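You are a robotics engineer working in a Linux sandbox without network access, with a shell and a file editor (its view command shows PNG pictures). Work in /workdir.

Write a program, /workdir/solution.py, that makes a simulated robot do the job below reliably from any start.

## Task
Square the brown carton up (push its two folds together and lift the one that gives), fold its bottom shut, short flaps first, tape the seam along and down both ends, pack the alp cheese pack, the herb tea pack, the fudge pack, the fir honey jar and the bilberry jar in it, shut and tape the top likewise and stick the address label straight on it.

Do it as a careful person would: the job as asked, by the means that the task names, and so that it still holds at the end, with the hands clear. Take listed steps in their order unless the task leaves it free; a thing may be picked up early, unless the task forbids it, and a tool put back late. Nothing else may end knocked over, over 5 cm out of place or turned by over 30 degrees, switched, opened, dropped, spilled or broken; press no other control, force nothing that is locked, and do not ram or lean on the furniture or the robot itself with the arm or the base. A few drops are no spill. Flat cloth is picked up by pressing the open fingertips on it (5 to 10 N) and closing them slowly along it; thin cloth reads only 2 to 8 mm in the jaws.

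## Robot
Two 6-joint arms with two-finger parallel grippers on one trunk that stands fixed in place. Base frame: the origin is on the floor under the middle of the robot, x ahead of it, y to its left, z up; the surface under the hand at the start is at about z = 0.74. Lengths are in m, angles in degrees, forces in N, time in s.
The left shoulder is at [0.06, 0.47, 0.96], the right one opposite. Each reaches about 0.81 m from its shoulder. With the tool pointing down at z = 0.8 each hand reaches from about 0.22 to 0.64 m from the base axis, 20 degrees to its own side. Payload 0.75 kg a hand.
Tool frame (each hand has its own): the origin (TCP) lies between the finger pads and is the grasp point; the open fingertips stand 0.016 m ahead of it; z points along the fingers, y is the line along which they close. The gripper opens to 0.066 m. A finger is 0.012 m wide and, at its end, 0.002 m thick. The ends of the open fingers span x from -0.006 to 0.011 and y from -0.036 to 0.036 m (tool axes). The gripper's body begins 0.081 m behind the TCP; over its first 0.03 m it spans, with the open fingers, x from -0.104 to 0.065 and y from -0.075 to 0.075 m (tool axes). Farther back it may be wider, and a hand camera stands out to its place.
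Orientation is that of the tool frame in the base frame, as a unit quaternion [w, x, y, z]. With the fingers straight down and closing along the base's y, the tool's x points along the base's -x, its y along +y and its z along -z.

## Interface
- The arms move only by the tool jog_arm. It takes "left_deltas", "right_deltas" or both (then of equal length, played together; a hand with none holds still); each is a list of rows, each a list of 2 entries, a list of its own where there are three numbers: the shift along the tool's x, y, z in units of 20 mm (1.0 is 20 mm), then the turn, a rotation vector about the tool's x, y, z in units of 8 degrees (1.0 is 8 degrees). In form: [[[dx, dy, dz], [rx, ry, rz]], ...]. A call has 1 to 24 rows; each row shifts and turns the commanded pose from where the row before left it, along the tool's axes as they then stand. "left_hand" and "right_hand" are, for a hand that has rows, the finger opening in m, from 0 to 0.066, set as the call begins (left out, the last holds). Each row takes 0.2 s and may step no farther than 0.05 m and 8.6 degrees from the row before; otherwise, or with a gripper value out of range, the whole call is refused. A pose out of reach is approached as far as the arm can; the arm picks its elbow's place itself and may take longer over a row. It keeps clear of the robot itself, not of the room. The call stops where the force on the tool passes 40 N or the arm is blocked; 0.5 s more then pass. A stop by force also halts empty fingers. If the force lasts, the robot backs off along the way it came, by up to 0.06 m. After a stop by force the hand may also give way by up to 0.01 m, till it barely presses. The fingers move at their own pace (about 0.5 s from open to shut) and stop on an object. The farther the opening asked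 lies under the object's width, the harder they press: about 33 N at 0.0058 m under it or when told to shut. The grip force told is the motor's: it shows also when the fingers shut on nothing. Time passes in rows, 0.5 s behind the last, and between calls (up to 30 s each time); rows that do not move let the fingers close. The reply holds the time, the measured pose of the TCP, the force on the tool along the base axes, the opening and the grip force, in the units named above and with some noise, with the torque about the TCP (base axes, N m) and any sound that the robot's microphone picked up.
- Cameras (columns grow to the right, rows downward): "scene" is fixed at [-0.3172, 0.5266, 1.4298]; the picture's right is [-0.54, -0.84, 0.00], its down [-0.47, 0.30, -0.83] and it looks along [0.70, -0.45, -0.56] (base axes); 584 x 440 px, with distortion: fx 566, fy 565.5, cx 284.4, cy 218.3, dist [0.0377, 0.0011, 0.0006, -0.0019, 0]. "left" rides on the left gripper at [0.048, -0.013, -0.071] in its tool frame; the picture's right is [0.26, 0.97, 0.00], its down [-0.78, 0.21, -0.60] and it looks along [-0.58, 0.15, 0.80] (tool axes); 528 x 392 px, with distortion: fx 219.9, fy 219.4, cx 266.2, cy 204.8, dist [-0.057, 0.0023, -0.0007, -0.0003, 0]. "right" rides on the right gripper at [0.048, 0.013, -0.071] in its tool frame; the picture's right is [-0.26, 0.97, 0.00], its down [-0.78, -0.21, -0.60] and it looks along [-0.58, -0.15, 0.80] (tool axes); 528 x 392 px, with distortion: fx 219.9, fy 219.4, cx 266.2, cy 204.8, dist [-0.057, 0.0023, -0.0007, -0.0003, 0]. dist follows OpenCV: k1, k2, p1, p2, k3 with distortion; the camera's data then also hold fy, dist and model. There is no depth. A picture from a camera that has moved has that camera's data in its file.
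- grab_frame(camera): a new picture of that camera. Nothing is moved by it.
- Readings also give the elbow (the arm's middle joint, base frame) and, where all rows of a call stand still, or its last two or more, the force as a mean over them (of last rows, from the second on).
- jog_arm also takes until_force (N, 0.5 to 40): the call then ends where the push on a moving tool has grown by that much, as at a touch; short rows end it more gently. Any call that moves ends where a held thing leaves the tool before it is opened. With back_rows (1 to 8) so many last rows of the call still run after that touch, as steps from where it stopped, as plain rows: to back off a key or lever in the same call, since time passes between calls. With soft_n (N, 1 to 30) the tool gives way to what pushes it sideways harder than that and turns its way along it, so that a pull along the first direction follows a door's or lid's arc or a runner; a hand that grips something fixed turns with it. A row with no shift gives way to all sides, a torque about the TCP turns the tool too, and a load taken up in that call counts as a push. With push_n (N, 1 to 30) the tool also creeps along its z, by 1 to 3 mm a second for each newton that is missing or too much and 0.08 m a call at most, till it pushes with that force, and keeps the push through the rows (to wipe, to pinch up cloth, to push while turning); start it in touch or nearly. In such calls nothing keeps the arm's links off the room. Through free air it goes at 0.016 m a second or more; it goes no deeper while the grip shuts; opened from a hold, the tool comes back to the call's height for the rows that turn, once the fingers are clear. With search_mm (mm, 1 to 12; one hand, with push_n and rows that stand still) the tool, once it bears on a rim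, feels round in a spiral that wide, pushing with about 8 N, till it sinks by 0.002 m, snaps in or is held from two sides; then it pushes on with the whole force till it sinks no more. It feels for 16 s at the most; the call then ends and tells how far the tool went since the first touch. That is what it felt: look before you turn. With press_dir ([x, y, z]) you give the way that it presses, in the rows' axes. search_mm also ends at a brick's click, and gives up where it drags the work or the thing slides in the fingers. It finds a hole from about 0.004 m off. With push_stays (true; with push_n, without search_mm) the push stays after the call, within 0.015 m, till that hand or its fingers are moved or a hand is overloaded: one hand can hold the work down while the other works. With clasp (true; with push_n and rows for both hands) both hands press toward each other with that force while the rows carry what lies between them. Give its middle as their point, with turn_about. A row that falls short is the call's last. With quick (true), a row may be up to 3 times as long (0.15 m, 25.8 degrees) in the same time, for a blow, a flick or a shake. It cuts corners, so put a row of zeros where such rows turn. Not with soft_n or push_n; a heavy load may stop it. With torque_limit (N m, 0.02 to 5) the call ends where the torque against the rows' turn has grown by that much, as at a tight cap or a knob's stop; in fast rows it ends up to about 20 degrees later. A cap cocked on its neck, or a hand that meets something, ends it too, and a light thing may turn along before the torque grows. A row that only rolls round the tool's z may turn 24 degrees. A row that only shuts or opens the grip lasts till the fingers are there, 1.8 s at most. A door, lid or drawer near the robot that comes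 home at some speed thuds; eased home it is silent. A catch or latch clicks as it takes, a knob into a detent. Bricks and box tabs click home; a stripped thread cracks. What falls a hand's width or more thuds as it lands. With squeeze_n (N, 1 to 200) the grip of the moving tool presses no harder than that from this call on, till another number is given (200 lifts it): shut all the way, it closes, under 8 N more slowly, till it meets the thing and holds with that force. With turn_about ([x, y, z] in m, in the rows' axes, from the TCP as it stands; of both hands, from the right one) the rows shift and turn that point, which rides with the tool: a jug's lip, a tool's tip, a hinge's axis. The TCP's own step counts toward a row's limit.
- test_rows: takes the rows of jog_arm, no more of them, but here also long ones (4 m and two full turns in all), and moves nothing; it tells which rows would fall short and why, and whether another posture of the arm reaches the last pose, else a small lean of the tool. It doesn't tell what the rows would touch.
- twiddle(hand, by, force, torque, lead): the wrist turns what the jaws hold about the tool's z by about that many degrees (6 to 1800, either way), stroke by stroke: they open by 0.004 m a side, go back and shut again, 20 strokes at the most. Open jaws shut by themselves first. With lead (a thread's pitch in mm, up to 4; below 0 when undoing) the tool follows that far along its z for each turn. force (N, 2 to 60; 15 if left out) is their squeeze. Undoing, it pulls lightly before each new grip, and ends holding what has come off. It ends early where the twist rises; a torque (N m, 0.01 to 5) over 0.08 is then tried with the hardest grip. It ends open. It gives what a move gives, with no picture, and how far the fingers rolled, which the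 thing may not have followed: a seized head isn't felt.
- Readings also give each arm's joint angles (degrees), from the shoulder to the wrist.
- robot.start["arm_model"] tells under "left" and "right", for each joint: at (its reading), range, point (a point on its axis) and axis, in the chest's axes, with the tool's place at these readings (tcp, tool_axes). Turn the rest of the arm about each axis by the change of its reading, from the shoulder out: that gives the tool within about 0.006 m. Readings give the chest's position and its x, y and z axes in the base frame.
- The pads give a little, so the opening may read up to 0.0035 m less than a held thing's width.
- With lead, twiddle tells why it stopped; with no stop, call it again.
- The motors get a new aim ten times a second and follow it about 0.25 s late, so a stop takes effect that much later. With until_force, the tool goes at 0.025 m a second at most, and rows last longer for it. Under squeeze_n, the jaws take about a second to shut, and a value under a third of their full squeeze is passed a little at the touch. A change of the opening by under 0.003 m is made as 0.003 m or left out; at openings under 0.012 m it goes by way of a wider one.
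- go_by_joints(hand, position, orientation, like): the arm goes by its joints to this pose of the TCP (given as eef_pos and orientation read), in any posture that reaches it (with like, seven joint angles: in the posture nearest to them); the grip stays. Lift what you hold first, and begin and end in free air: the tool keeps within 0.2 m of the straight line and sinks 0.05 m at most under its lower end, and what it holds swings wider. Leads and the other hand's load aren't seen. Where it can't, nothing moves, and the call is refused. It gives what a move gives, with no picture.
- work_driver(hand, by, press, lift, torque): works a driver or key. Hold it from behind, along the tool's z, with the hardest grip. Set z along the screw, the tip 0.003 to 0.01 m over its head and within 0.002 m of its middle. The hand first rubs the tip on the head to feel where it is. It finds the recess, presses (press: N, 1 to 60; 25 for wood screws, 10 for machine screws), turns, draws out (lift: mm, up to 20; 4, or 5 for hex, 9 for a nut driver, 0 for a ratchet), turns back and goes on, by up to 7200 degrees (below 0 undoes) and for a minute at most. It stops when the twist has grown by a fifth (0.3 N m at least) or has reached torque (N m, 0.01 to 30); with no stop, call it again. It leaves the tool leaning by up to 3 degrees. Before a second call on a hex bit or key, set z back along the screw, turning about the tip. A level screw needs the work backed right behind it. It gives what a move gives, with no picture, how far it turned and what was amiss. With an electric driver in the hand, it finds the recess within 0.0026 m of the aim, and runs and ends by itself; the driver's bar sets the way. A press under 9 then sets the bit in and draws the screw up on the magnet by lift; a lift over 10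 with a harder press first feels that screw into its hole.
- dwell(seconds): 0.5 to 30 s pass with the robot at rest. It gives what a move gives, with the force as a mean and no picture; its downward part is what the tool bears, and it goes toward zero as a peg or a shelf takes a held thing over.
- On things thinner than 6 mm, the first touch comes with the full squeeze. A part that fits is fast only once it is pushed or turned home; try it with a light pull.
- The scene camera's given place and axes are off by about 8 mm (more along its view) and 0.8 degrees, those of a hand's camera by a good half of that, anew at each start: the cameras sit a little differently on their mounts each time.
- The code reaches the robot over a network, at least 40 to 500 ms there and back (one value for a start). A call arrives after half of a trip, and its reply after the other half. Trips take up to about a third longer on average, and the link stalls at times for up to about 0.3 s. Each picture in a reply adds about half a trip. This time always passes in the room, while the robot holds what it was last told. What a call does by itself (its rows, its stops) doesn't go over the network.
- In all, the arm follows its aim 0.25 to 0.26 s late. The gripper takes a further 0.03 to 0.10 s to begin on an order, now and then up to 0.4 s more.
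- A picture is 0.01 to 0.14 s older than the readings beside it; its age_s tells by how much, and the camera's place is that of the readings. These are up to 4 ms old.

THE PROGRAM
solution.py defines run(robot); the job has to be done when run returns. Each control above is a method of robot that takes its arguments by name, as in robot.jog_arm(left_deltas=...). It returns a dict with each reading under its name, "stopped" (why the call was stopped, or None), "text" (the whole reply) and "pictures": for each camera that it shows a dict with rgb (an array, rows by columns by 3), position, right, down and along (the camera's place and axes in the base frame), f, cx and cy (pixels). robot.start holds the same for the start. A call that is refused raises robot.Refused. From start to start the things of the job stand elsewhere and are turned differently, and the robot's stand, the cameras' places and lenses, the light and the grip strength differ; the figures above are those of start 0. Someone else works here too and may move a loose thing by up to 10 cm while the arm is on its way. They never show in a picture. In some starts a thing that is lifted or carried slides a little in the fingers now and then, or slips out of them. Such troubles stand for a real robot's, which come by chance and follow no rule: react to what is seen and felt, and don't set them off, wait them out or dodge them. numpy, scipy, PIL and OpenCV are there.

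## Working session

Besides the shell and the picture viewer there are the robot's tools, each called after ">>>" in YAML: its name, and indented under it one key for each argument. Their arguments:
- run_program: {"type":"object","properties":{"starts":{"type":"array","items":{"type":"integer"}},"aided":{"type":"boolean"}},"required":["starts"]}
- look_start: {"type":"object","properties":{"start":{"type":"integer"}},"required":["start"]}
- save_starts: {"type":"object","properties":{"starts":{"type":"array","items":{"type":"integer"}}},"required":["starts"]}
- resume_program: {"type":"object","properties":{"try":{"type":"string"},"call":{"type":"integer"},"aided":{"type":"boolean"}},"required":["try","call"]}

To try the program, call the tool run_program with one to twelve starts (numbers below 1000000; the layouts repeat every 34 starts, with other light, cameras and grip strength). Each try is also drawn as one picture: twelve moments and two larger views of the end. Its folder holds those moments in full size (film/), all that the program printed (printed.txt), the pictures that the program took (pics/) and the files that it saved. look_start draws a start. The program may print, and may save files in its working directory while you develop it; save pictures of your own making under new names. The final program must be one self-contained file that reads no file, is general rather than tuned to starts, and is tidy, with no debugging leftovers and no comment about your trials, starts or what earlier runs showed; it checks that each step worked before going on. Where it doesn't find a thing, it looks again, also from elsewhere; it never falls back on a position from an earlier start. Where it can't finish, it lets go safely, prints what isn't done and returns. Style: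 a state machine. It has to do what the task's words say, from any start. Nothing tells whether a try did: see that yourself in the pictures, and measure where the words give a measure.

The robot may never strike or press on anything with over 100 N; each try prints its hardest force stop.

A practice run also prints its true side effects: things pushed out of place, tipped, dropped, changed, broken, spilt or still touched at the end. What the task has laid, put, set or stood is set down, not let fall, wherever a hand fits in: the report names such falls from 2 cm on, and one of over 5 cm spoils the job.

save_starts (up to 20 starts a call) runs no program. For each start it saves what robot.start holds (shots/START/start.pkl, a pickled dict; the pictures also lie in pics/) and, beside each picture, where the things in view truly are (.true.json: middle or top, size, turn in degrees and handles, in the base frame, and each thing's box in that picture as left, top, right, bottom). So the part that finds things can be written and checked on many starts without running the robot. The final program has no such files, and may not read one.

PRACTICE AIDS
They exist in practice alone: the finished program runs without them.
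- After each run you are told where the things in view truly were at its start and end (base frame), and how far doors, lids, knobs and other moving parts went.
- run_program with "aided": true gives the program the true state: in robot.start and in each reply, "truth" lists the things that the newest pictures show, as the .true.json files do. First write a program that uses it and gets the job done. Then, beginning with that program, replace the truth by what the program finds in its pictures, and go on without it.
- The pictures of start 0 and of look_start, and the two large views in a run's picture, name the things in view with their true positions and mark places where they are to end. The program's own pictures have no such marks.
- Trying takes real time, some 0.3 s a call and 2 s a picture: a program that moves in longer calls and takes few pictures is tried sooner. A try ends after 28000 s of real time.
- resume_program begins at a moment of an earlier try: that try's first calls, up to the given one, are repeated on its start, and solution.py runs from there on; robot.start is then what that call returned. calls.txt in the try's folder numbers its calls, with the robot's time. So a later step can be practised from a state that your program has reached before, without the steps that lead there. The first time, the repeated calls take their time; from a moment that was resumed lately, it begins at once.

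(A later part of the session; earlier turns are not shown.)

```bash
cd /workdir; cat src/p0_base.py src/p1_arm.py
```

```text
"""Sets up a carton, packs it, tapes it shut and labels it, with two arms and their cameras.

Lengths are in m, angles in degrees, forces in N. Poses are 4 x 4 matrices in the base frame.
"""
import itertools
from collections import Counter
from contextlib import suppress
from dataclasses import dataclass, field, replace

import cv2
import numpy as np
from scipy.ndimage import map_coordinates
from scipy.spatial.transform import Rotation

X, Y, Z = np.eye(3)
TABLE = 0.74


class Trouble(Exception):
    """A step did not go as it should. then names the state to go back to, unless that is the same one."""

    def __init__(self, message, then=None):
        super().__init__(message)
        self.then = then


# ---------------------------------------------------------------- geometry

def vec(*values):
    return np.array(values, float)


def unit(v):
    return v / np.linalg.norm(v, axis=-1, keepdims=True)


def sin(degrees):
    return np.sin(np.radians(degrees))


def cos(degrees):
    return np.cos(np.radians(degrees))


def wrap(degrees, period=360):
    return (degrees + period / 2) % period - period / 2


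def azimuth(v):
    return np.degrees(np.arctan2(v[..., 1], v[..., 0]))


def heading(degrees):
    return vec(cos(degrees), sin(degrees), 0)


def spin(axis, degrees):
    """The rotation about an axis, or one for each of several angles."""
    return Rotation.from_rotvec(np.multiply.outer(np.radians(degrees), unit(axis))).as_matrix()


def rotation(rotation_vector):
    return Rotation.from_rotvec(rotation_vector, degrees=True).as_matrix()


def turn_between(a, b):
    """The rotation vector from pose a to pose b, in the axes of a."""
    relative = np.swapaxes(a[..., :3, :3], -1, -2) @ b[..., :3, :3]
    return Rotation.from_matrix(relative).as_rotvec(degrees=True)


def axes_from(z, y):
    """Axes with the given z, and y as near to the given one as it can be."""
    z = unit(z)
    y = unit(y - z * (y @ z))
    return np.column_stack([np.cross(y, z), y, z])


def pose(position=(0, 0, 0), axes=np.eye(3)):
    matrix = np.zeros(np.shape(axes)[:-2] + (4, 4))
    matrix[..., :3, :3], matrix[..., :3, 3], matrix[..., 3, 3] = axes, position, 1
    return matrix


def shifted(frame, shift):
    return pose(shift) @ frame


def carry(frame, points):
    """Points given in a frame, in that frame's parent."""
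    return np.asarray(points, float) @ frame[:3, :3].T + frame[:3, 3]


def within(frame, points):
    """Points given in a frame's parent, in that frame."""
    return (np.asarray(points, float) - frame[:3, 3]) @ frame[:3, :3]


def between(a, b, shares):
    """The poses at these shares of the straight way from a to b."""
    shares = np.asarray(shares, float)[:, None]
    return pose(a[:3, 3] + shares * (b[:3, 3] - a[:3, 3]), a[:3, :3] @ rotation(shares * turn_between(a, b)))


@dataclass
class Block:
    """A cuboid that the arms have to keep clear of."""
    frame: np.ndarray
    half: np.ndarray

    @classmethod
    def spanning(cls, low, high, frame=np.eye(4)):
        low, high = vec(*low), vec(*high)
        return cls(frame @ pose((low + high) / 2), (high - low) / 2)

    def distance(self, points):
        beyond = np.abs(within(self.frame, points)) - self.half
        return np.linalg.norm(np.maximum(beyond, 0), axis=-1) + np.minimum(beyond.max(-1), 0)


# ---------------------------------------------------------------- the arms

UPPER_ARM, FOREARM, HAND, ELBOW_BEND = 0.30594, 0.3, 0.2, 11.31
WRIST_REACH = 0.601
# The wrist stays bent to one side, because rows can't pass through its straight position.
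JOINT_LOW = vec(-168, -98, 8, -168, 10, -168)
JOINT_HIGH = vec(168, 66, 172, 168, 121, 168)
JOINT_LEVER = np.radians(vec(0.5, 0.5, 0.4, 0.2, 0.2, 0.12))
JOINT_FRICTION = vec(0.1, 0.95, 0.48, 0.15, 0.15, 0.1)
JOINT_STIFFNESS = vec(160, 170, 150, 70, 45, 6)
FINGERTIP = 0.016
OPEN = 0.066
DOWN = axes_from(-Z, Y)
FINGER_RINGS = vec(0.001, 0.011, 0.023, 0.038, 0.055, 0.075)
TIP_BALLS = 12
HAND_BALLS = np.array([(0, y, -0.092, 0.02) for y in (-0.058, -0.03, 0, 0.03, 0.058)]
                      + [(0.05, y, -0.086, 0.017) for y in (-0.012, 0.012)]
                      + [(-0.082, 0, -0.12, 0.03), (-0.04, 0, -0.125, 0.026)]
                      + [(0, 0, z, 0.036) for z in (-0.128, -0.165, -0.2)])
NO_LOAD = np.zeros((0, 4))
ROBOT_BLOCKS = [Block.spanning((-0.3, -0.64, 0.6), (0.18, 0.64, 0.83)),
                Block.spanning((-0.26, -0.06, 0.8), (-0.14, 0.06, 1.8))]


def at_tip(point, axes):
    """The tool pose with the fingertips at a point."""
    return pose(point - FINGERTIP * axes[:, 2], axes)


def leaning(degrees, toward):
    """Tool axes, pointing down but for a lean toward an azimuth, the jaws closing in the plane of the lean."""
    return spin(Z, toward + 90) @ spin(X, degrees) @ DOWN


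def rolled(frame):
    """The same grip with the two fingers swapped."""
    return frame @ pose(axes=spin(Z, 180))


class Arm:
    """One arm: its kinematics, its shape and what it was last told."""

    def __init__(self, name):
        self.name = name
        self.mirror = -1 if name == "left" else 1
        self.shoulder = vec(0.06, -0.47 * self.mirror, 0.96)
        self.offsets = np.zeros(6)      # true joint angles less their readings
        self.read = np.zeros(6)         # the joint angles that the motors report
        self.aim = np.zeros(6)          # the true joint angles wanted
        self.sent = np.zeros(6)         # the command that is to bring them about
        self.drift = np.zeros(6)        # the way that each joint last moved
        self.push = np.zeros(3)         # the force that the hand is to exert
        self.push_point = FINGERTIP * Z
        self.gap = OPEN
        self.hold()

    def hold(self, frame=pose(axes=DOWN), balls=NO_LOAD, weight=0.0, max_tilt=120):
        """Notes what the hand holds: its frame in the tool's, balls round it, its weight and how far its z may tip."""
        self.load = np.c_[carry(frame, balls[:, :3]), balls[:, 3]]
        self.weight, self.upward, self.max_tilt = weight, frame[:3, 2], max_tilt

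    def chain(self, q):
        """The elbow, the wrist, and the axes of the base, the forearm and the tool."""
        base = spin(Z, self.mirror * q[..., 0])
        elbow = self.shoulder + UPPER_ARM * (base @ spin(Y, q[..., 1] + ELBOW_BEND))[..., 2]
        fore = base @ spin(Y, q[..., 1] + q[..., 2])
        tool = fore @ spin(Z, self.mirror * q[..., 3]) @ spin(Y, q[..., 4]) @ spin(Z, self.mirror * q[..., 5])
        return elbow, elbow + FOREARM * fore[..., 2], base, fore, tool

    def tool(self, q):
        _, wrist, _, _, axes = self.chain(q)
        return pose(wrist + HAND * axes[..., 2], axes)

    def joints(self, frames):
        """Joint angles for tool poses, and how far inside its range the arm stays (degrees or mm)."""
        frames = np.asarray(frames)
        span = frames[..., :3, 3] - HAND * frames[..., :3, 2] - self.shoulder
        reach = np.linalg.norm(span, axis=-1)
        fold = np.degrees(np.arccos(np.clip(
            (reach ** 2 - UPPER_ARM ** 2 - FOREARM ** 2) / (2 * UPPER_ARM * FOREARM), -1, 1)))
        upper = np.degrees(np.arccos(span[..., 2] / reach)
                           - np.arctan2(FOREARM * sin(fold), UPPER_ARM + FOREARM * cos(fold)))
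        m = np.swapaxes(spin(Z, azimuth(span)) @ spin(Y, upper + fold), -1, -2) @ frames[..., :3, :3]
        q = np.stack([self.mirror * azimuth(span), upper - ELBOW_BEND, fold + ELBOW_BEND,
                      self.mirror * azimuth(m[..., :, 2]), np.degrees(np.arccos(np.clip(m[..., 2, 2], -1, 1))),
                      self.mirror * np.degrees(np.arctan2(m[..., 2, 1], -m[..., 2, 0]))], -1)
        return q, np.minimum(np.minimum(q - JOINT_LOW, JOINT_HIGH - q).min(-1), 1000 * (WRIST_REACH - reach))

    def give(self, q, force):
        """How far the joints yield when the hand exerts a force."""
        elbow, wrist, base, fore, tool = self.chain(q)
        point = wrist + tool @ (HAND * Z + self.push_point)
        axes = [self.mirror * Z, base[:, 1], base[:, 1], self.mirror * fore[:, 2],
                (fore @ spin(Z, self.mirror * q[3]))[:, 1], self.mirror * tool[:, 2]]
        pivots = np.array([self.shoulder, self.shoulder, elbow, wrist, wrist, wrist])
        return np.degrees(np.cross(axes, point - pivots) @ force / JOINT_STIFFNESS)

    def hand_balls(self, gap, load):
        """Balls (x, y, z, radius) that fill the hand and its load, in the tool frame, fingertips first."""
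        radius = np.minimum(0.001 + 0.195 * FINGER_RINGS, 0.012)
        width = np.minimum(0.006 + 0.39 * FINGER_RINGS, 0.03) - radius
        fingers = [(a * w, b * (gap / 2 + r), FINGERTIP - d, r)
                   for d, r, w in zip(FINGER_RINGS, radius, width) for a in (-1, 1) for b in (-1, 1)]
        return np.vstack([fingers, HAND_BALLS, load])

    def balls(self, q, gap=None, load=None):
        """Centres and radii of balls that fill the arm, for each row of joint angles. The upper arm's come last."""
        hand = self.hand_balls(self.gap if gap is None else gap, self.load if load is None else load)
        elbow, wrist, _, _, tool = self.chain(np.atleast_2d(q))
        centres = [wrist[:, None] + (hand[:, :3] + HAND * Z) @ np.swapaxes(tool, 1, 2),
                   wrist[:, None] + vec(0.15, 0.3, 0.45, 0.6, 0.8)[:, None] * (elbow - wrist)[:, None],
                   elbow[:, None] + vec(0, 0.25, 0.5, 0.75, 1)[:, None] * (self.shoulder - elbow)[:, None],
                   np.broadcast_to(self.shoulder - 0.08 * Z, (len(tool), 1, 3))]
        return np.concatenate(centres, 1), np.r_[hand[:, 3], [0.038] * 5, 0.055, 0.045, 0.045, 0.045, 0.07, 0.09]

    def apart(self, q, other, gap=None):
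        """The room left to the balls of the other arm, for each row of joint angles."""
        centres, radii = self.balls(q, gap)
        distances = np.linalg.norm(centres[:, :, None] - other[0][:, None], axis=-1)
        return (distances - radii[:, None] - other[1]).min((1, 2)) - 0.008

    def clearance(self, q, blocks, other=None, gap=None, touching=False):
        """The least room round the arm for each row of joint angles.

        other holds the balls of the other arm. With touching, the fingertips and the load don't count.
        """
        centres, radii = self.balls(q, gap)
        moving = np.arange(len(radii) - 6)
        if touching:
            moving = np.r_[TIP_BALLS:len(moving) - 5 - len(self.load), moving[-5:]]
        points, sizes = centres[:, moving], radii[moving]
        room = [(block.distance(points) - sizes).min(1) for block in blocks + ROBOT_BLOCKS]
        room.append((points[..., 2] - TABLE - sizes).min(1))
        own = np.linalg.norm(points[:, :-5, None] - centres[:, None, -5:], axis=-1)
        room.append((own - sizes[:-5, None] - radii[-5:]).min((1, 2)))
        if other is not None:
            room.append(self.apart(q, other, gap))
        return np.min(room, 0)

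    @property
    def where(self):
        """The tool's pose as measured."""
        return self.tool(self.read + self.offsets)

    @property
    def target(self):
        return self.tool(self.aim)

    @property
    def tip(self):
        return carry(self.where, FINGERTIP * Z)


def joint_line(points, spacing):
    """Evenly spaced joint angles along a chain of joint angles, both ends included."""
    points = np.array(points)
    along = np.r_[0, np.cumsum(np.linalg.norm(np.diff(points, axis=0) * JOINT_LEVER, axis=1) + 1e-9)]
    marks = np.linspace(0, along[-1], int(along[-1] / spacing) + 2)
    return np.column_stack([np.interp(marks, along, joint) for joint in points.T])


def find_route(arm, goal, blocks, other, gap):
    """A chain of joint angles from the arm's aim to a goal that keeps clear of everything, or None."""
    ends = np.array([arm.aim, goal])
    end_room = arm.clearance(ends, blocks, other, gap) - 0.003
    rng = np.random.default_rng(0)

    def clear(a, b):
        line = joint_line([a, b], 0.015)
        from_ends = np.linalg.norm((line[:, None] - ends) * JOINT_LEVER, axis=-1)
        wanted = np.minimum((end_room + 0.12 * from_ends).min(1), 0.022)
        return (np.all(arm.tool(line)[:, 2, :3] @ arm.upward > cos(arm.max_tilt))
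                and np.all(arm.clearance(line, blocks, other, gap) > wanted))

    def length(chain):
        return np.linalg.norm(np.diff(chain, axis=0) * JOINT_LEVER, axis=1).sum()

    def shortened(chain):
        for _ in range(60):
            marks = joint_line(chain, 0.03)
            i, j = np.sort(rng.choice(len(marks), 2, replace=False))
            along = np.array([length(chain[:k + 1]) for k in range(len(chain))]) / length(chain) * (len(marks) - 1)
            shorter = np.vstack([chain[along < i], marks[[i, j]], chain[along > j + 1e-6]])
            if length(shorter) < length(chain) - 0.01 and clear(marks[i], marks[j]):
                chain = shorter
        return chain

    if clear(*ends):
        return ends
    trees = [[ends[:1]], [ends[1:]]]
    for k in range(1200):
        grown, opposite = trees[k % 2], trees[1 - k % 2]
        if k < 12:
            sample = arm.joints(shifted(arm.tool(ends[k % 2]), 0.04 * (1 + k // 2) * Z))[0]
        else:
            sample = ends[0] + rng.uniform(-0.2, 1.2, 6) * (ends[1] - ends[0]) + rng.normal(0, 30, 6)
        sample = np.clip(sample, JOINT_LOW + 3, JOINT_HIGH - 3)
        branch = min(grown, key=lambda chain: length([chain[-1], sample]))
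        node = branch[-1] + (sample - branch[-1]) * min(1, rng.uniform(0.04, 0.3) / length([branch[-1], sample]))
        if not clear(branch[-1], node):
            continue
        grown.append(np.vstack([branch, node]))
        for meeting in sorted(opposite, key=lambda chain: length([chain[-1], node]))[:2]:
            if clear(node, meeting[-1]):
                chain = np.vstack([grown[-1], meeting[::-1]])
                return shortened(chain[::-1] if k % 2 else chain)
    return None


class Body:
    """Moves the two arms and keeps their readings."""

    def __init__(self, robot):
        self.robot = robot
        self.left, self.right = self.arms = Arm("left"), Arm("right")
        self.sounds = []
        self.note(robot.start)
        for arm in self.arms:
            self.adopt(arm)

    def other(self, arm):
        return self.right if arm is self.left else self.left

    def note(self, reply):
        self.reply = reply
        if reply.get("heard"):
            self.sounds.append(str(reply["heard"]))
        for arm in self.arms:
            w, x, y, z = reply[arm.name + "_orientation"]
            frame = pose(reply[arm.name + "_eef_pos"], Rotation.from_quat([x, y, z, w]).as_matrix())
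            arm.read = arm.joints(frame)[0]

    @staticmethod
    def adopt(arm):
        """Takes the measured pose as the commanded one, as the robot does after a stop."""
        arm.sent, arm.aim = arm.read.copy(), arm.read + arm.offsets
        arm.drift, arm.push = np.zeros(6), np.zeros(3)

    def opening(self, arm):
        return self.reply[arm.name + "_finger_gap"]

    def force(self, arm):
        return vec(*self.reply[arm.name + "_contact_force"])

    def play(self, tracks, rest=1, push=None, gaps=None, **options):
        """Follows rows of joint angles, leading the soft joints by their friction and by the push wanted."""
        count = len(next(iter(tracks.values())))
        states = {}
        for arm, track in tracks.items():
            force = vec(*(push or {}).get(arm, arm.push))
            aim, drift, rows = arm.aim, arm.drift, [np.r_[arm.sent, arm.aim, arm.drift, arm.push]]
            for k, q in enumerate(track, 1):
                now = arm.push + (force - arm.push) * k / count
                drift, aim = np.clip(drift + (q - aim) / 0.15, -1, 1), q
                rows.append(np.r_[q - arm.offsets + JOINT_FRICTION * drift + arm.give(q, now + arm.weight * Z), q, drift, now])
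            states[arm] = np.array(rows)
        parts = np.ones(count)
        for arm, rows in states.items():
            frames = arm.tool(rows[:, :6])
            parts = np.maximum.reduce([parts, np.linalg.norm(np.diff(frames[:, :3, 3], axis=0), axis=1) / 0.042,
                                       np.linalg.norm(turn_between(frames[:-1], frames[1:]), axis=1) / 7.8])
        marks = np.r_[0, np.concatenate([k + np.arange(1, n + 1) / n for k, n in enumerate(np.ceil(parts))]),
                      [count] * rest]
        for arm, rows in states.items():
            states[arm] = np.column_stack([np.interp(marks, np.arange(count + 1), column) for column in rows.T])
        for arm, gap in (gaps or {}).items():
            options[arm.name + "_hand"] = arm.gap = float(gap)
        for first in range(0, len(marks) - 1, 24):
            self.send({arm: rows[first:first + 25] for arm, rows in states.items()}, options)

    def send(self, states, options):
        deltas = {}
        for arm, rows in states.items():
            frames = arm.tool(rows[:, :6])
            shifts = np.einsum("nij,ni->nj", frames[:-1, :3, :3], np.diff(frames[:, :3, 3], axis=0))
            turns = turn_between(frames[:-1], frames[1:])
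            deltas[arm.name + "_deltas"] = np.stack([shifts / 0.02, turns / 8], 1).tolist()
            arm.sent, arm.aim, arm.drift, arm.push = np.split(rows[-1], [6, 12, 18])
        self.note(self.robot.jog_arm(**deltas, **options))
        short = any("out of reach" in key for key in self.reply)
        if short or self.reply["stopped"]:
            for arm in states:
                self.adopt(arm)
            raise Trouble("a pose was out of reach" if short else f"the arm stopped: {self.reply['stopped']}")

    def move(self, ways, step=0.025, turn=6.0, rows=1, **options):
        """Goes in straight lines through one or more tool poses for each arm, the arms in step."""
        ways = {arm: np.concatenate([[arm.target], np.reshape(way, (-1, 4, 4))]) for arm, way in ways.items()}
        counts = rows
        for way in ways.values():
            counts = np.maximum(counts, np.maximum(np.linalg.norm(np.diff(way[:, :3, 3], axis=0), axis=1) / step,
                                                   np.linalg.norm(turn_between(way[:-1], way[1:]), axis=1) / turn))
        counts = np.ceil(counts - 1e-6)
        tracks = {}
        for arm, way in ways.items():
            frames = np.concatenate([between(a, b, np.arange(1, n + 1) / n) for a, b, n in zip(way, way[1:], counts)])
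            tracks[arm], margins = arm.joints(frames)
            jumps = np.abs(np.diff(np.vstack([arm.aim, tracks[arm]]), axis=0))
            if margins.min() < min(-3, arm.joints(way[0])[1] - 1) or jumps.max() > 60:
                raise Trouble(f"the {arm.name} arm can't follow its way")
        self.play(tracks, **options)

    def stay(self, *arms, **options):
        self.move({arm: arm.target for arm in arms}, **options)

    def grip(self, arm, gap, **options):
        self.stay(arm, gaps={arm: gap}, rest=4, **options)

    def feel(self, directions, limit, stride=0.004):
        """Moves hands on till each meets something, and leaves them just touching. Tells how far each went."""
        def resistance(arm):
            return (1500 * (arm.target - arm.where)[:3, 3] - self.force(arm)) @ directions[arm]

        starts = {arm: arm.target for arm in directions}
        idle = {arm: np.clip(resistance(arm), 0, 7) for arm in directions}
        for _ in range(int(limit / stride) + 3):
            free = [arm for arm in directions if resistance(arm) < idle[arm] + 12]
            if not free:
                break
            self.move({arm: shifted(arm.target, stride * directions[arm]) for arm in free})
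        else:
            raise Trouble("a hand did not meet what it felt for")
        gone = {arm: ((arm.where - starts[arm])[:3, 3] @ way) * way for arm, way in directions.items()}
        self.move({arm: shifted(starts[arm], gone[arm]) for arm in directions}, rest=0)
        return gone

    def settle(self, *arms):
        """In free air, learns how far each arm sags under its command, to make up for it from now on."""
        for arm in arms:
            arm.sent = arm.sent + 0.7 * np.clip(arm.read + arm.offsets - arm.aim, -3, 3)

    def trim(self, *arms, tolerance=0.0015):
        """In free air, moves the hands on till they are measured where they were told to go."""
        for _ in range(2):
            goals = {arm: arm.target for arm in arms if np.linalg.norm(
                carry(arm.where, arm.push_point) - carry(arm.target, arm.push_point)) > tolerance}
            for arm in goals:
                error = np.clip(arm.read + arm.offsets - arm.aim, -4, 4)
                arm.aim, arm.sent = arm.aim + error, arm.sent + error
            if goals:
                self.move(goals, rest=1)

    def travel(self, goals, blocks, gaps=None):
        """Takes the arms to tool poses (or joint angles) by routes that keep clear of the blocks and each other."""
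        goals = {arm: goal if goal.ndim == 1 else arm.joints(goal)[0] for arm, goal in goals.items()}
        gaps = gaps or {}
        if any(arm.joints(arm.tool(q))[1] < -3 or q[2] < 16 for arm, q in goals.items()):
            raise Trouble("a goal is out of reach")
        for order in itertools.permutations(goals):
            routes, standing = {}, {arm: arm.aim for arm in self.arms}
            for arm in order:
                other = self.other(arm)
                route = find_route(arm, goals[arm], blocks, other.balls(standing[other]), gaps.get(arm))
                if route is None:
                    break
                routes[arm], standing[arm] = route, goals[arm]
            else:
                break
        else:
            raise Trouble("no clear route")
        lines = {arm: joint_line(route, 0.035) for arm, route in routes.items()}
        count = max(map(len, lines.values()))
        even = {arm: line[np.minimum(np.arange(count), len(line) - 1)] for arm, line in lines.items()}
        together = len(even) == 1 or self.left.apart(even[self.left], self.right.balls(even[self.right])).min() > 0.025
        for batch in [even] if together else [{arm: line} for arm, line in lines.items()]:
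            self.play({arm: line[1:] for arm, line in batch.items()}, rest=2,
                      push={arm: np.zeros(3) for arm in batch}, gaps={arm: gaps[arm] for arm in batch if arm in gaps})
            self.settle(*batch)
```

```bash
cd /workdir; cat src/p2_eye.py
```

```text
# ---------------------------------------------------------------- seeing

# Colours as ranges of log(R/G), log(B/G) and log(G), each measured from the colour of the table.
COLOURS = {
    "table": ((-0.1, -0.1, -1.5), (0.11, 0.1, 0.8)),
    "card": ((0.3, -2.5, -1.6), (1.25, 0.05, 1.2)),
    "yellow": ((0.12, -3, -1.2), (0.6, -0.3, 1.5)),
    "red": ((0.52, -0.16, -2), (3, 0.5, 1)),
    "orange": ((0.53, -3, -2), (3, -0.17, 1)),
    "green": ((-1, -1, -1.5), (0.1, -0.08, 1)),
    "white": ((0.1, 0, 0.08), (0.42, 0.45, 2)),
}


class Camera:
    def __init__(self, name, arm=None):
        self.name, self.arm = name, arm
        self.correction = np.zeros(6)       # how it sits off its given place: a shift and a rotation vector
        self.table_colour = np.zeros(3)


def nudge(error):
    return pose(error[:3], rotation(error[3:]))


class View:
    """An undistorted picture, where it was taken from, and which parts of it the arms hide."""

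    def __init__(self, camera, picture, arms, gaps):
        self.camera = camera
        self.focus = vec(picture["f"], picture.get("fy", picture["f"]))
        self.centre = vec(picture["cx"], picture["cy"])
        matrix = np.eye(3)
        matrix[[0, 1], [0, 1]], matrix[:2, 2] = self.focus, self.centre
        self.rgb = cv2.undistort(np.ascontiguousarray(picture["rgb"]), matrix, vec(*picture.get("dist", [0] * 5)))
        self.mount = pose(picture["position"], Rotation.from_matrix(
            np.column_stack([picture["right"], picture["down"], picture["along"]])).as_matrix())
        if camera.arm:
            self.read = camera.arm.read
            self.mount = np.linalg.inv(camera.arm.tool(self.read)) @ self.mount
        hidden = cv2.dilate((self.rgb.max(2) == 0).astype(np.uint8), np.ones((3, 3)))
        for arm, gap in zip(arms, gaps):
            self.blank_out(hidden, arm, gap)
        self.open = (hidden == 0).astype(np.float32)
        self.maps = {}

    def blank_out(self, hidden, arm, gap):
        if arm is self.camera.arm:
            for side in (-1, 1):
                outline = [(a * width, side * (gap / 2 + y), z) for z, width, thick in FINGER_OUTLINE
                           for a in (-1, 1) for y in (-0.003, thick)]
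                local = within(self.mount, outline)
                local[:, 2] = np.maximum(local[:, 2], 0.004)
                cv2.fillConvexPoly(hidden, cv2.convexHull(self.pixels(local).astype(np.int32)), 1)
            return
        centres, radii = arm.balls(arm.read + arm.offsets, gap, NO_LOAD)
        for point, radius in zip(within(self.frame(), centres[0]), radii + 0.012):
            if point[2] > 0.03:
                size = self.focus[0] * radius * np.linalg.norm(point) / point[2] ** 2
                cv2.circle(hidden, self.pixels(point).astype(int).tolist(), int(min(size, 300)), 1, -1)

    def frame(self, offsets=None, correction=None):
        camera = self.camera
        placed = self.mount @ nudge(camera.correction if correction is None else correction)
        if camera.arm:
            return camera.arm.tool(self.read + (camera.arm.offsets if offsets is None else offsets)) @ placed
        return placed

    def pixels(self, local):
        return local[..., :2] / np.maximum(local[..., 2:], 1e-3) * self.focus + self.centre

    def rays(self, pixels):
        return np.column_stack([(pixels - self.centre) / self.focus, np.ones(len(pixels))])

    @staticmethod
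    def sample(image, pixels):
        return map_coordinates(image, [pixels[..., 1], pixels[..., 0]], order=1)

    def tones(self):
        logs = np.log(cv2.GaussianBlur(self.rgb.astype(np.float32), (0, 0), 0.7) + 4)
        red, green, blue = np.moveaxis(logs, 2, 0)
        return np.dstack([red - green, blue - green, green]) - self.camera.table_colour.astype(np.float32)

    def likeness(self, colour):
        """How well each pixel fits a named colour, from 0 to 1."""
        if colour == "anything" and colour not in self.maps:
            self.maps[colour] = cv2.morphologyEx(1 - self.likeness("table"), cv2.MORPH_CLOSE, np.ones((5, 5)))
        if colour not in self.maps:
            low, high = np.array(COLOURS[colour], np.float32)
            tones = self.tones()
            inside = np.minimum(tones - low, high - tones) / np.array([0.12, 0.12, 0.3], np.float32)
            self.maps[colour] = np.clip(inside.min(2) + 0.5, 0, 1)
        return self.maps[colour]

    def seen(self, colour, points):
        """The likeness at points in the room, and whether each of them is in plain view."""
        local = within(self.frame(), points)
        pixels = self.pixels(local)
        return self.sample(self.likeness(colour), pixels), (self.sample(self.open, pixels) > 0.9) & (local[..., 2] > 0.03)


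FINGER_OUTLINE = [(0.019, 0.011, 0.005), (-0.04, 0.032, 0.028), (-0.058, 0.034, 0.03)]


def balance(camera, views):
    """Learns the colour of the table in a camera's pictures, against which all other colours are judged."""
    camera.table_colour = np.zeros(3)
    tones = np.concatenate([view.tones()[view.open > 0][::7] for view in views if view.camera is camera])
    camera.table_colour = np.median(tones[(tones[:, 0] + tones[:, 1] < -0.28) & (tones[:, 2] > 3.7)], 0)


# A shape is an array of parallelograms, each given by a corner and the two sides that leave it.

def placed(frame, shape):
    moved = shape @ frame[:3, :3].T
    moved[:, 0] += frame[:3, 3]
    return moved


def plate(low, high):
    """A level rectangle at the height of high."""
    return np.array([[(low[0], low[1], high[2]), (high[0] - low[0], 0, 0), (0, high[1] - low[1], 0)]], float)


def cuboid(low, high):
    low, sides = vec(*low), np.diag(vec(*high) - low)
    return np.array([(low + far * sides[k], sides[k - 1], sides[k - 2]) for k in range(3) for far in (0, 1)])


def disc(x, y, z, radius):
    rim = np.array([(x, y, z) + radius * 1.013 * heading(a) for a in np.arange(17) * 22.5])
    return np.array([(rim[k], rim[k + 1] - rim[k], rim[k + 9] - rim[k]) for k in range(8)])


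def cylinder(radius, low, high):
    rim = np.array([radius * 1.013 * heading(a) + low * Z for a in np.arange(17) * 22.5])
    return np.concatenate([disc(0, 0, high, radius), [(a, b - a, (high - low) * Z) for a, b in zip(rim, rim[1:])]])


def first_hit(shape, rays):
    """The depth at which each ray from the origin first meets a shape."""
    corner, a, b = shape[:, 0], shape[:, 1], shape[:, 2]
    normal = np.cross(a, b)
    scale = (normal * normal).sum(1, keepdims=True)
    depth = (corner * normal).sum(1) / (rays @ normal.T + 1e-15)
    hit = depth > 0
    for dual in np.cross(b, normal) / scale, np.cross(normal, a) / scale:
        hit &= np.abs(depth * (rays @ dual.T) - (corner * dual).sum(1) - 0.5) <= 0.5
    return np.where(hit, depth, np.inf).min(1)


def rim_marks(shape, spacing):
    """Marks along the sides of all faces: the face, and the weights of its corner and sides for place and way."""
    faces, places, ways = [], [], []
    for face, sides in enumerate(np.linalg.norm(shape[:, 1:], axis=2)):
        for k, far in itertools.product((0, 1), (0, 1)):
            count = int(sides[k] / spacing) + 1
            weights = np.ones((count, 3))
            weights[:, 1 + k], weights[:, 2 - k] = (np.arange(count) + 0.5) / count, far
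            faces += [face] * count
            places.append(weights)
            ways += [np.eye(3)[1 + k]] * count
    return np.array(faces), np.vstack(places), np.array(ways)


def edges_in_sight(view, frame, shape, marks, hiders=(), creases=False):
    """The marks on a shape's outline (and creases): their numbers, their places before the camera, their
    outward normals in the picture, and which of them are on the outline."""
    faces, places, ways = marks
    shape = placed(np.linalg.inv(frame), shape)
    local = np.einsum("nk,nkj->nj", places, shape[faces])
    pixels = view.pixels(local)
    way = view.pixels(local + 0.001 * unit(np.einsum("nk,nkj->nj", ways, shape[faces]))) - pixels
    index = np.flatnonzero((local[:, 2] > 0.04)
                           & (np.linalg.norm(way, axis=1) > 0.0003 * view.focus[0] / np.abs(local[:, 2])))
    depth, pixels, normals = local[index, 2], pixels[index], unit(way[index])[:, ::-1] * (1, -1)
    ahead, behind = (np.isfinite(first_hit(shape, view.rays(pixels + k * normals))) for k in (0.7, -0.7))
    normals[ahead] *= -1
    outline = ahead != behind
    keep = outline & np.isinf(first_hit(shape, view.rays(pixels + 3.5 * normals)))
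    if creases:
        keep |= ahead & behind & (first_hit(shape, view.rays(pixels)) > depth - 0.008)
    if len(hiders):
        nearer = [first_hit(placed(np.linalg.inv(frame), hiders), view.rays(pixels + k * normals)) for k in (-3, 3)]
        keep &= np.minimum(*nearer) > depth
    return index[keep], local[index[keep]], normals[keep], outline[keep]


def outline_score(views, colour, shape, shifts):
    """For each of several shifts of a shape, how well the colour lies inside its outline and not outside."""
    score = 0
    for view in views:
        frame = view.frame()
        _, local, normals, _ = edges_in_sight(view, frame, shape, rim_marks(shape, 0.025))
        points, outward = carry(frame, local) + shifts[:, None], normals @ frame[:3, :2].T
        (inner, inner_clear), (outer, outer_clear) = (view.seen(colour, points + k * outward) for k in (-0.012, 0.012))
        score = score + ((1.3 * inner - outer - 0.3) * inner_clear * outer_clear).sum(1)
    return score


def brightness_steps(view, shape, marks):
    """How much the brightness changes, as a logarithm, at each of the marks in plain view."""
    _, local, normals, _ = edges_in_sight(view, view.frame(), shape, marks, creases=True)
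    lines = view.pixels(local)[:, None] + np.arange(-3, 4)[:, None] * normals[:, None]
    levels = view.sample(np.log(view.rgb.sum(2) + 30.0), lines)[(view.sample(view.open, lines) > 0.9).all(1)]
    return np.abs(levels[:, 2:] - levels[:, :-2]).max(1, initial=0)


def find_edges(view, frame, shape, marks, colour, reach, hiders, creases):
    """Pairs the marks in view with edges in a picture.

    Returns their numbers, their normals, how far out each one's edge lies, the trust in that, and which are outline.
    """
    index, local, normals, outline = edges_in_sight(view, frame, shape, marks, hiders, creases)
    keep = view.sample(view.open, view.pixels(local)) > 0.9
    index, depth, pixels, normals, outline = (a[keep] for a in (index, local[:, 2], view.pixels(local), normals, outline))
    if not len(index):
        return index, normals, np.zeros(0), np.zeros(0), outline
    span = int(np.clip(reach * view.focus[0] / np.median(depth), 3, 45))
    steps = np.arange(-span - 3, span + 4)
    lines = pixels[:, None] + steps[:, None] * normals[:, None]
    like, clear = view.sample(view.likeness(colour), lines), view.sample(view.open, lines) > 0.9
    rgb = np.stack([view.sample(view.rgb[..., k].astype(np.float32), lines) for k in range(3)], -1) + 10
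    slope = np.linalg.norm(rgb[:, 2:] - rgb[:, :-2], axis=2) / np.linalg.norm(rgb[:, 1:-1], axis=2)
    inner, outer = (like[:, :-6] + like[:, 1:-5]) / 2, (like[:, 5:-1] + like[:, 6:]) / 2
    strength = np.minimum(slope[:, 2:-2] / 0.15, 1)
    trust = np.where(outline[:, None], np.maximum(inner - outer, 0) * np.sqrt(strength), 0.6 * strength * inner * outer)
    trust *= clear[:, :-6] & clear[:, 6:] & (slope[:, 2:-2] >= np.maximum(slope[:, 1:-3], slope[:, 3:-1]))
    best = np.argmax(trust * (1 - 0.5 * (steps[3:-3] / span) ** 2) * (1 + slope[:, 2:-2]), 1)
    rows = np.arange(len(index))
    before, peak, after = (slope[rows, best + k] for k in (1, 2, 3))
    offsets = steps[best + 3] + np.clip(0.5 * (after - before) / (2 * peak - before - after + 1e-6), -0.5, 0.5)
    return index, normals, offsets, np.where(trust[rows, best] > 0.25, trust[rows, best], 0), outline


@dataclass
class Fit:
    values: np.ndarray
    spread: np.ndarray      # the standard deviation of each value
    support: float          # the share of the outline in view that lies on an edge
    marks: int              # how many marks of the outline are in view


SLACK = vec(0.002, 0.002, 0.002, 0.35, 0.35, 0.35)


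def fit(views, model, colour, start, spread, reach=0.03, spacing=0.008, hiders=(), creases=False, place=None):
    """Finds the values for which the shape model(values) best matches the edges in some views.

    start and spread are what is known beforehand, and reach is how far off the shape may be at first.
    place(view, values) gives the cameras' poses where those are sought too. Each view may also slip a little.
    """
    values, spread = vec(*start), vec(*spread)
    slips = np.zeros((len(views), 6))
    marks = faces, places, _ = rim_marks(model(values), spacing)
    for span in np.r_[np.geomspace(reach, 0.003, 3 + int(reach / 0.008)), 0.003]:
        trials = values + np.vstack([np.zeros(len(values)), np.diag(spread * 0.01)])
        shapes = np.array([model(trial) for trial in trials])
        stiffness, pull = np.eye(len(values)), (start - values) / spread
        found, outline_marks, updates = 0, 0, []
        for view, slip in zip(views, slips):
            frames = np.array([place(view, trial) for trial in trials] if place else [view.frame()]) @ nudge(slip)
            index, normals, offsets, trust, outline = find_edges(view, frames[0], shapes[0], marks, colour, span,
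                                                                 hiders, creases and span < 0.012)
            points = np.einsum("nk,tnkj->tnj", places[index], shapes[:, faces[index]])
            local = (points - frames[:, None, :3, 3]) @ frames[:, :3, :3]
            local = np.concatenate([local, [within(nudge(step), local[0]) for step in np.diag(SLACK * 0.01)]])
            pixels = view.pixels(local)
            slopes = ((pixels[1:] - pixels[0]) * normals).sum(2) / 0.01
            tolerance = np.maximum(0.4 * span * view.focus[0] / local[0, :, 2], 0.8)
            weights = trust / (1 + (offsets / tolerance) ** 2) ** 2 / (2 * tolerance ** 2)
            normal, right = (slopes * weights) @ slopes.T, (slopes * weights) @ offsets
            own = np.linalg.inv(normal[-6:, -6:] + np.eye(6))
            coupling, own_pull = normal[:-6, -6:], right[-6:] - slip / SLACK
            stiffness += normal[:-6, :-6] - coupling @ own @ coupling.T
            pull += right[:-6] - coupling @ own @ own_pull
            updates.append((own, coupling, own_pull))
            found += (outline & (trust > 0) & (np.abs(offsets) < 2)).sum()
            outline_marks += outline.sum()
        step = np.linalg.solve(stiffness, pull)
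        values = values + step * spread
        slips += [own @ (own_pull - step @ coupling) * SLACK for own, coupling, own_pull in updates]
    return Fit(values, np.sqrt(np.diag(np.linalg.inv(stiffness))) * spread, found / (outline_marks + 10), outline_marks)


CELL = 0.005
GRID = np.stack(np.meshgrid(np.arange(0.05, 0.86, CELL), np.arange(-0.8, 0.8, CELL), 0, indexing="ij"), -1)[:, :, 0]
EVERYWHERE = np.ones(GRID.shape[:2], bool)


def plan_view(views, colour, height, region=EVERYWHERE):
    """The likeness to a colour over cells of a level grid, as all views that see each cell agree on it."""
    points = GRID[region] + height * Z
    total, count = 0, 0
    for view in views:
        like, clear = view.seen(colour, points)
        weight = clear * unit(points - view.frame()[:3, 3])[:, 2] ** 4
        total, count = total + weight * like, count + weight
    plan = np.zeros(region.shape, np.float32)
    plan[region] = total / (count + 0.02)
    return plan


def spot(views, colour, outline, shape, yaws, border, region=EVERYWHERE):
    """Where a shape's footprint best covers a colour with none of it around: x, y, yaw and a score up to 1."""
    corners = shape[:, None, 0] + vec((0, 0), (1, 0), (1, 1), (0, 1)) @ shape[:, 1:]
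    size = int((np.linalg.norm(corners[..., :2], axis=-1).max() + border) / CELL) + 1
    cells = cv2.dilate(np.uint8(region), np.ones((2 * size + 1,) * 2)) > 0
    tinted, solid = (plan_view(views, name, TABLE + shape[:, 0, 2].max(), cells) for name in (colour, outline))
    like = np.minimum(cv2.dilate(tinted, np.ones((5, 5))), solid)
    best = np.zeros(4)
    for yaw in yaws:
        inside = np.zeros((2 * size + 1,) * 2, np.uint8)
        for face in (corners @ spin(Z, yaw).T)[..., 1::-1] / CELL + size:
            cv2.fillConvexPoly(inside, np.round(face).astype(np.int32), 1)
        around = cv2.dilate(inside, np.ones((3, 3)), iterations=int(border / CELL)) - inside
        kernel = (inside / inside.sum() - around / around.sum()).astype(np.float32)
        score = cv2.filter2D(like, -1, kernel, borderType=cv2.BORDER_CONSTANT) * region
        cell = np.unravel_index(score.argmax(), score.shape)
        if score[cell] > best[3]:
            best = vec(*GRID[cell][:2], yaw, score[cell])
    return best


def on_table(x, y, yaw):
    return pose((x, y, TABLE), spin(Z, yaw))
```

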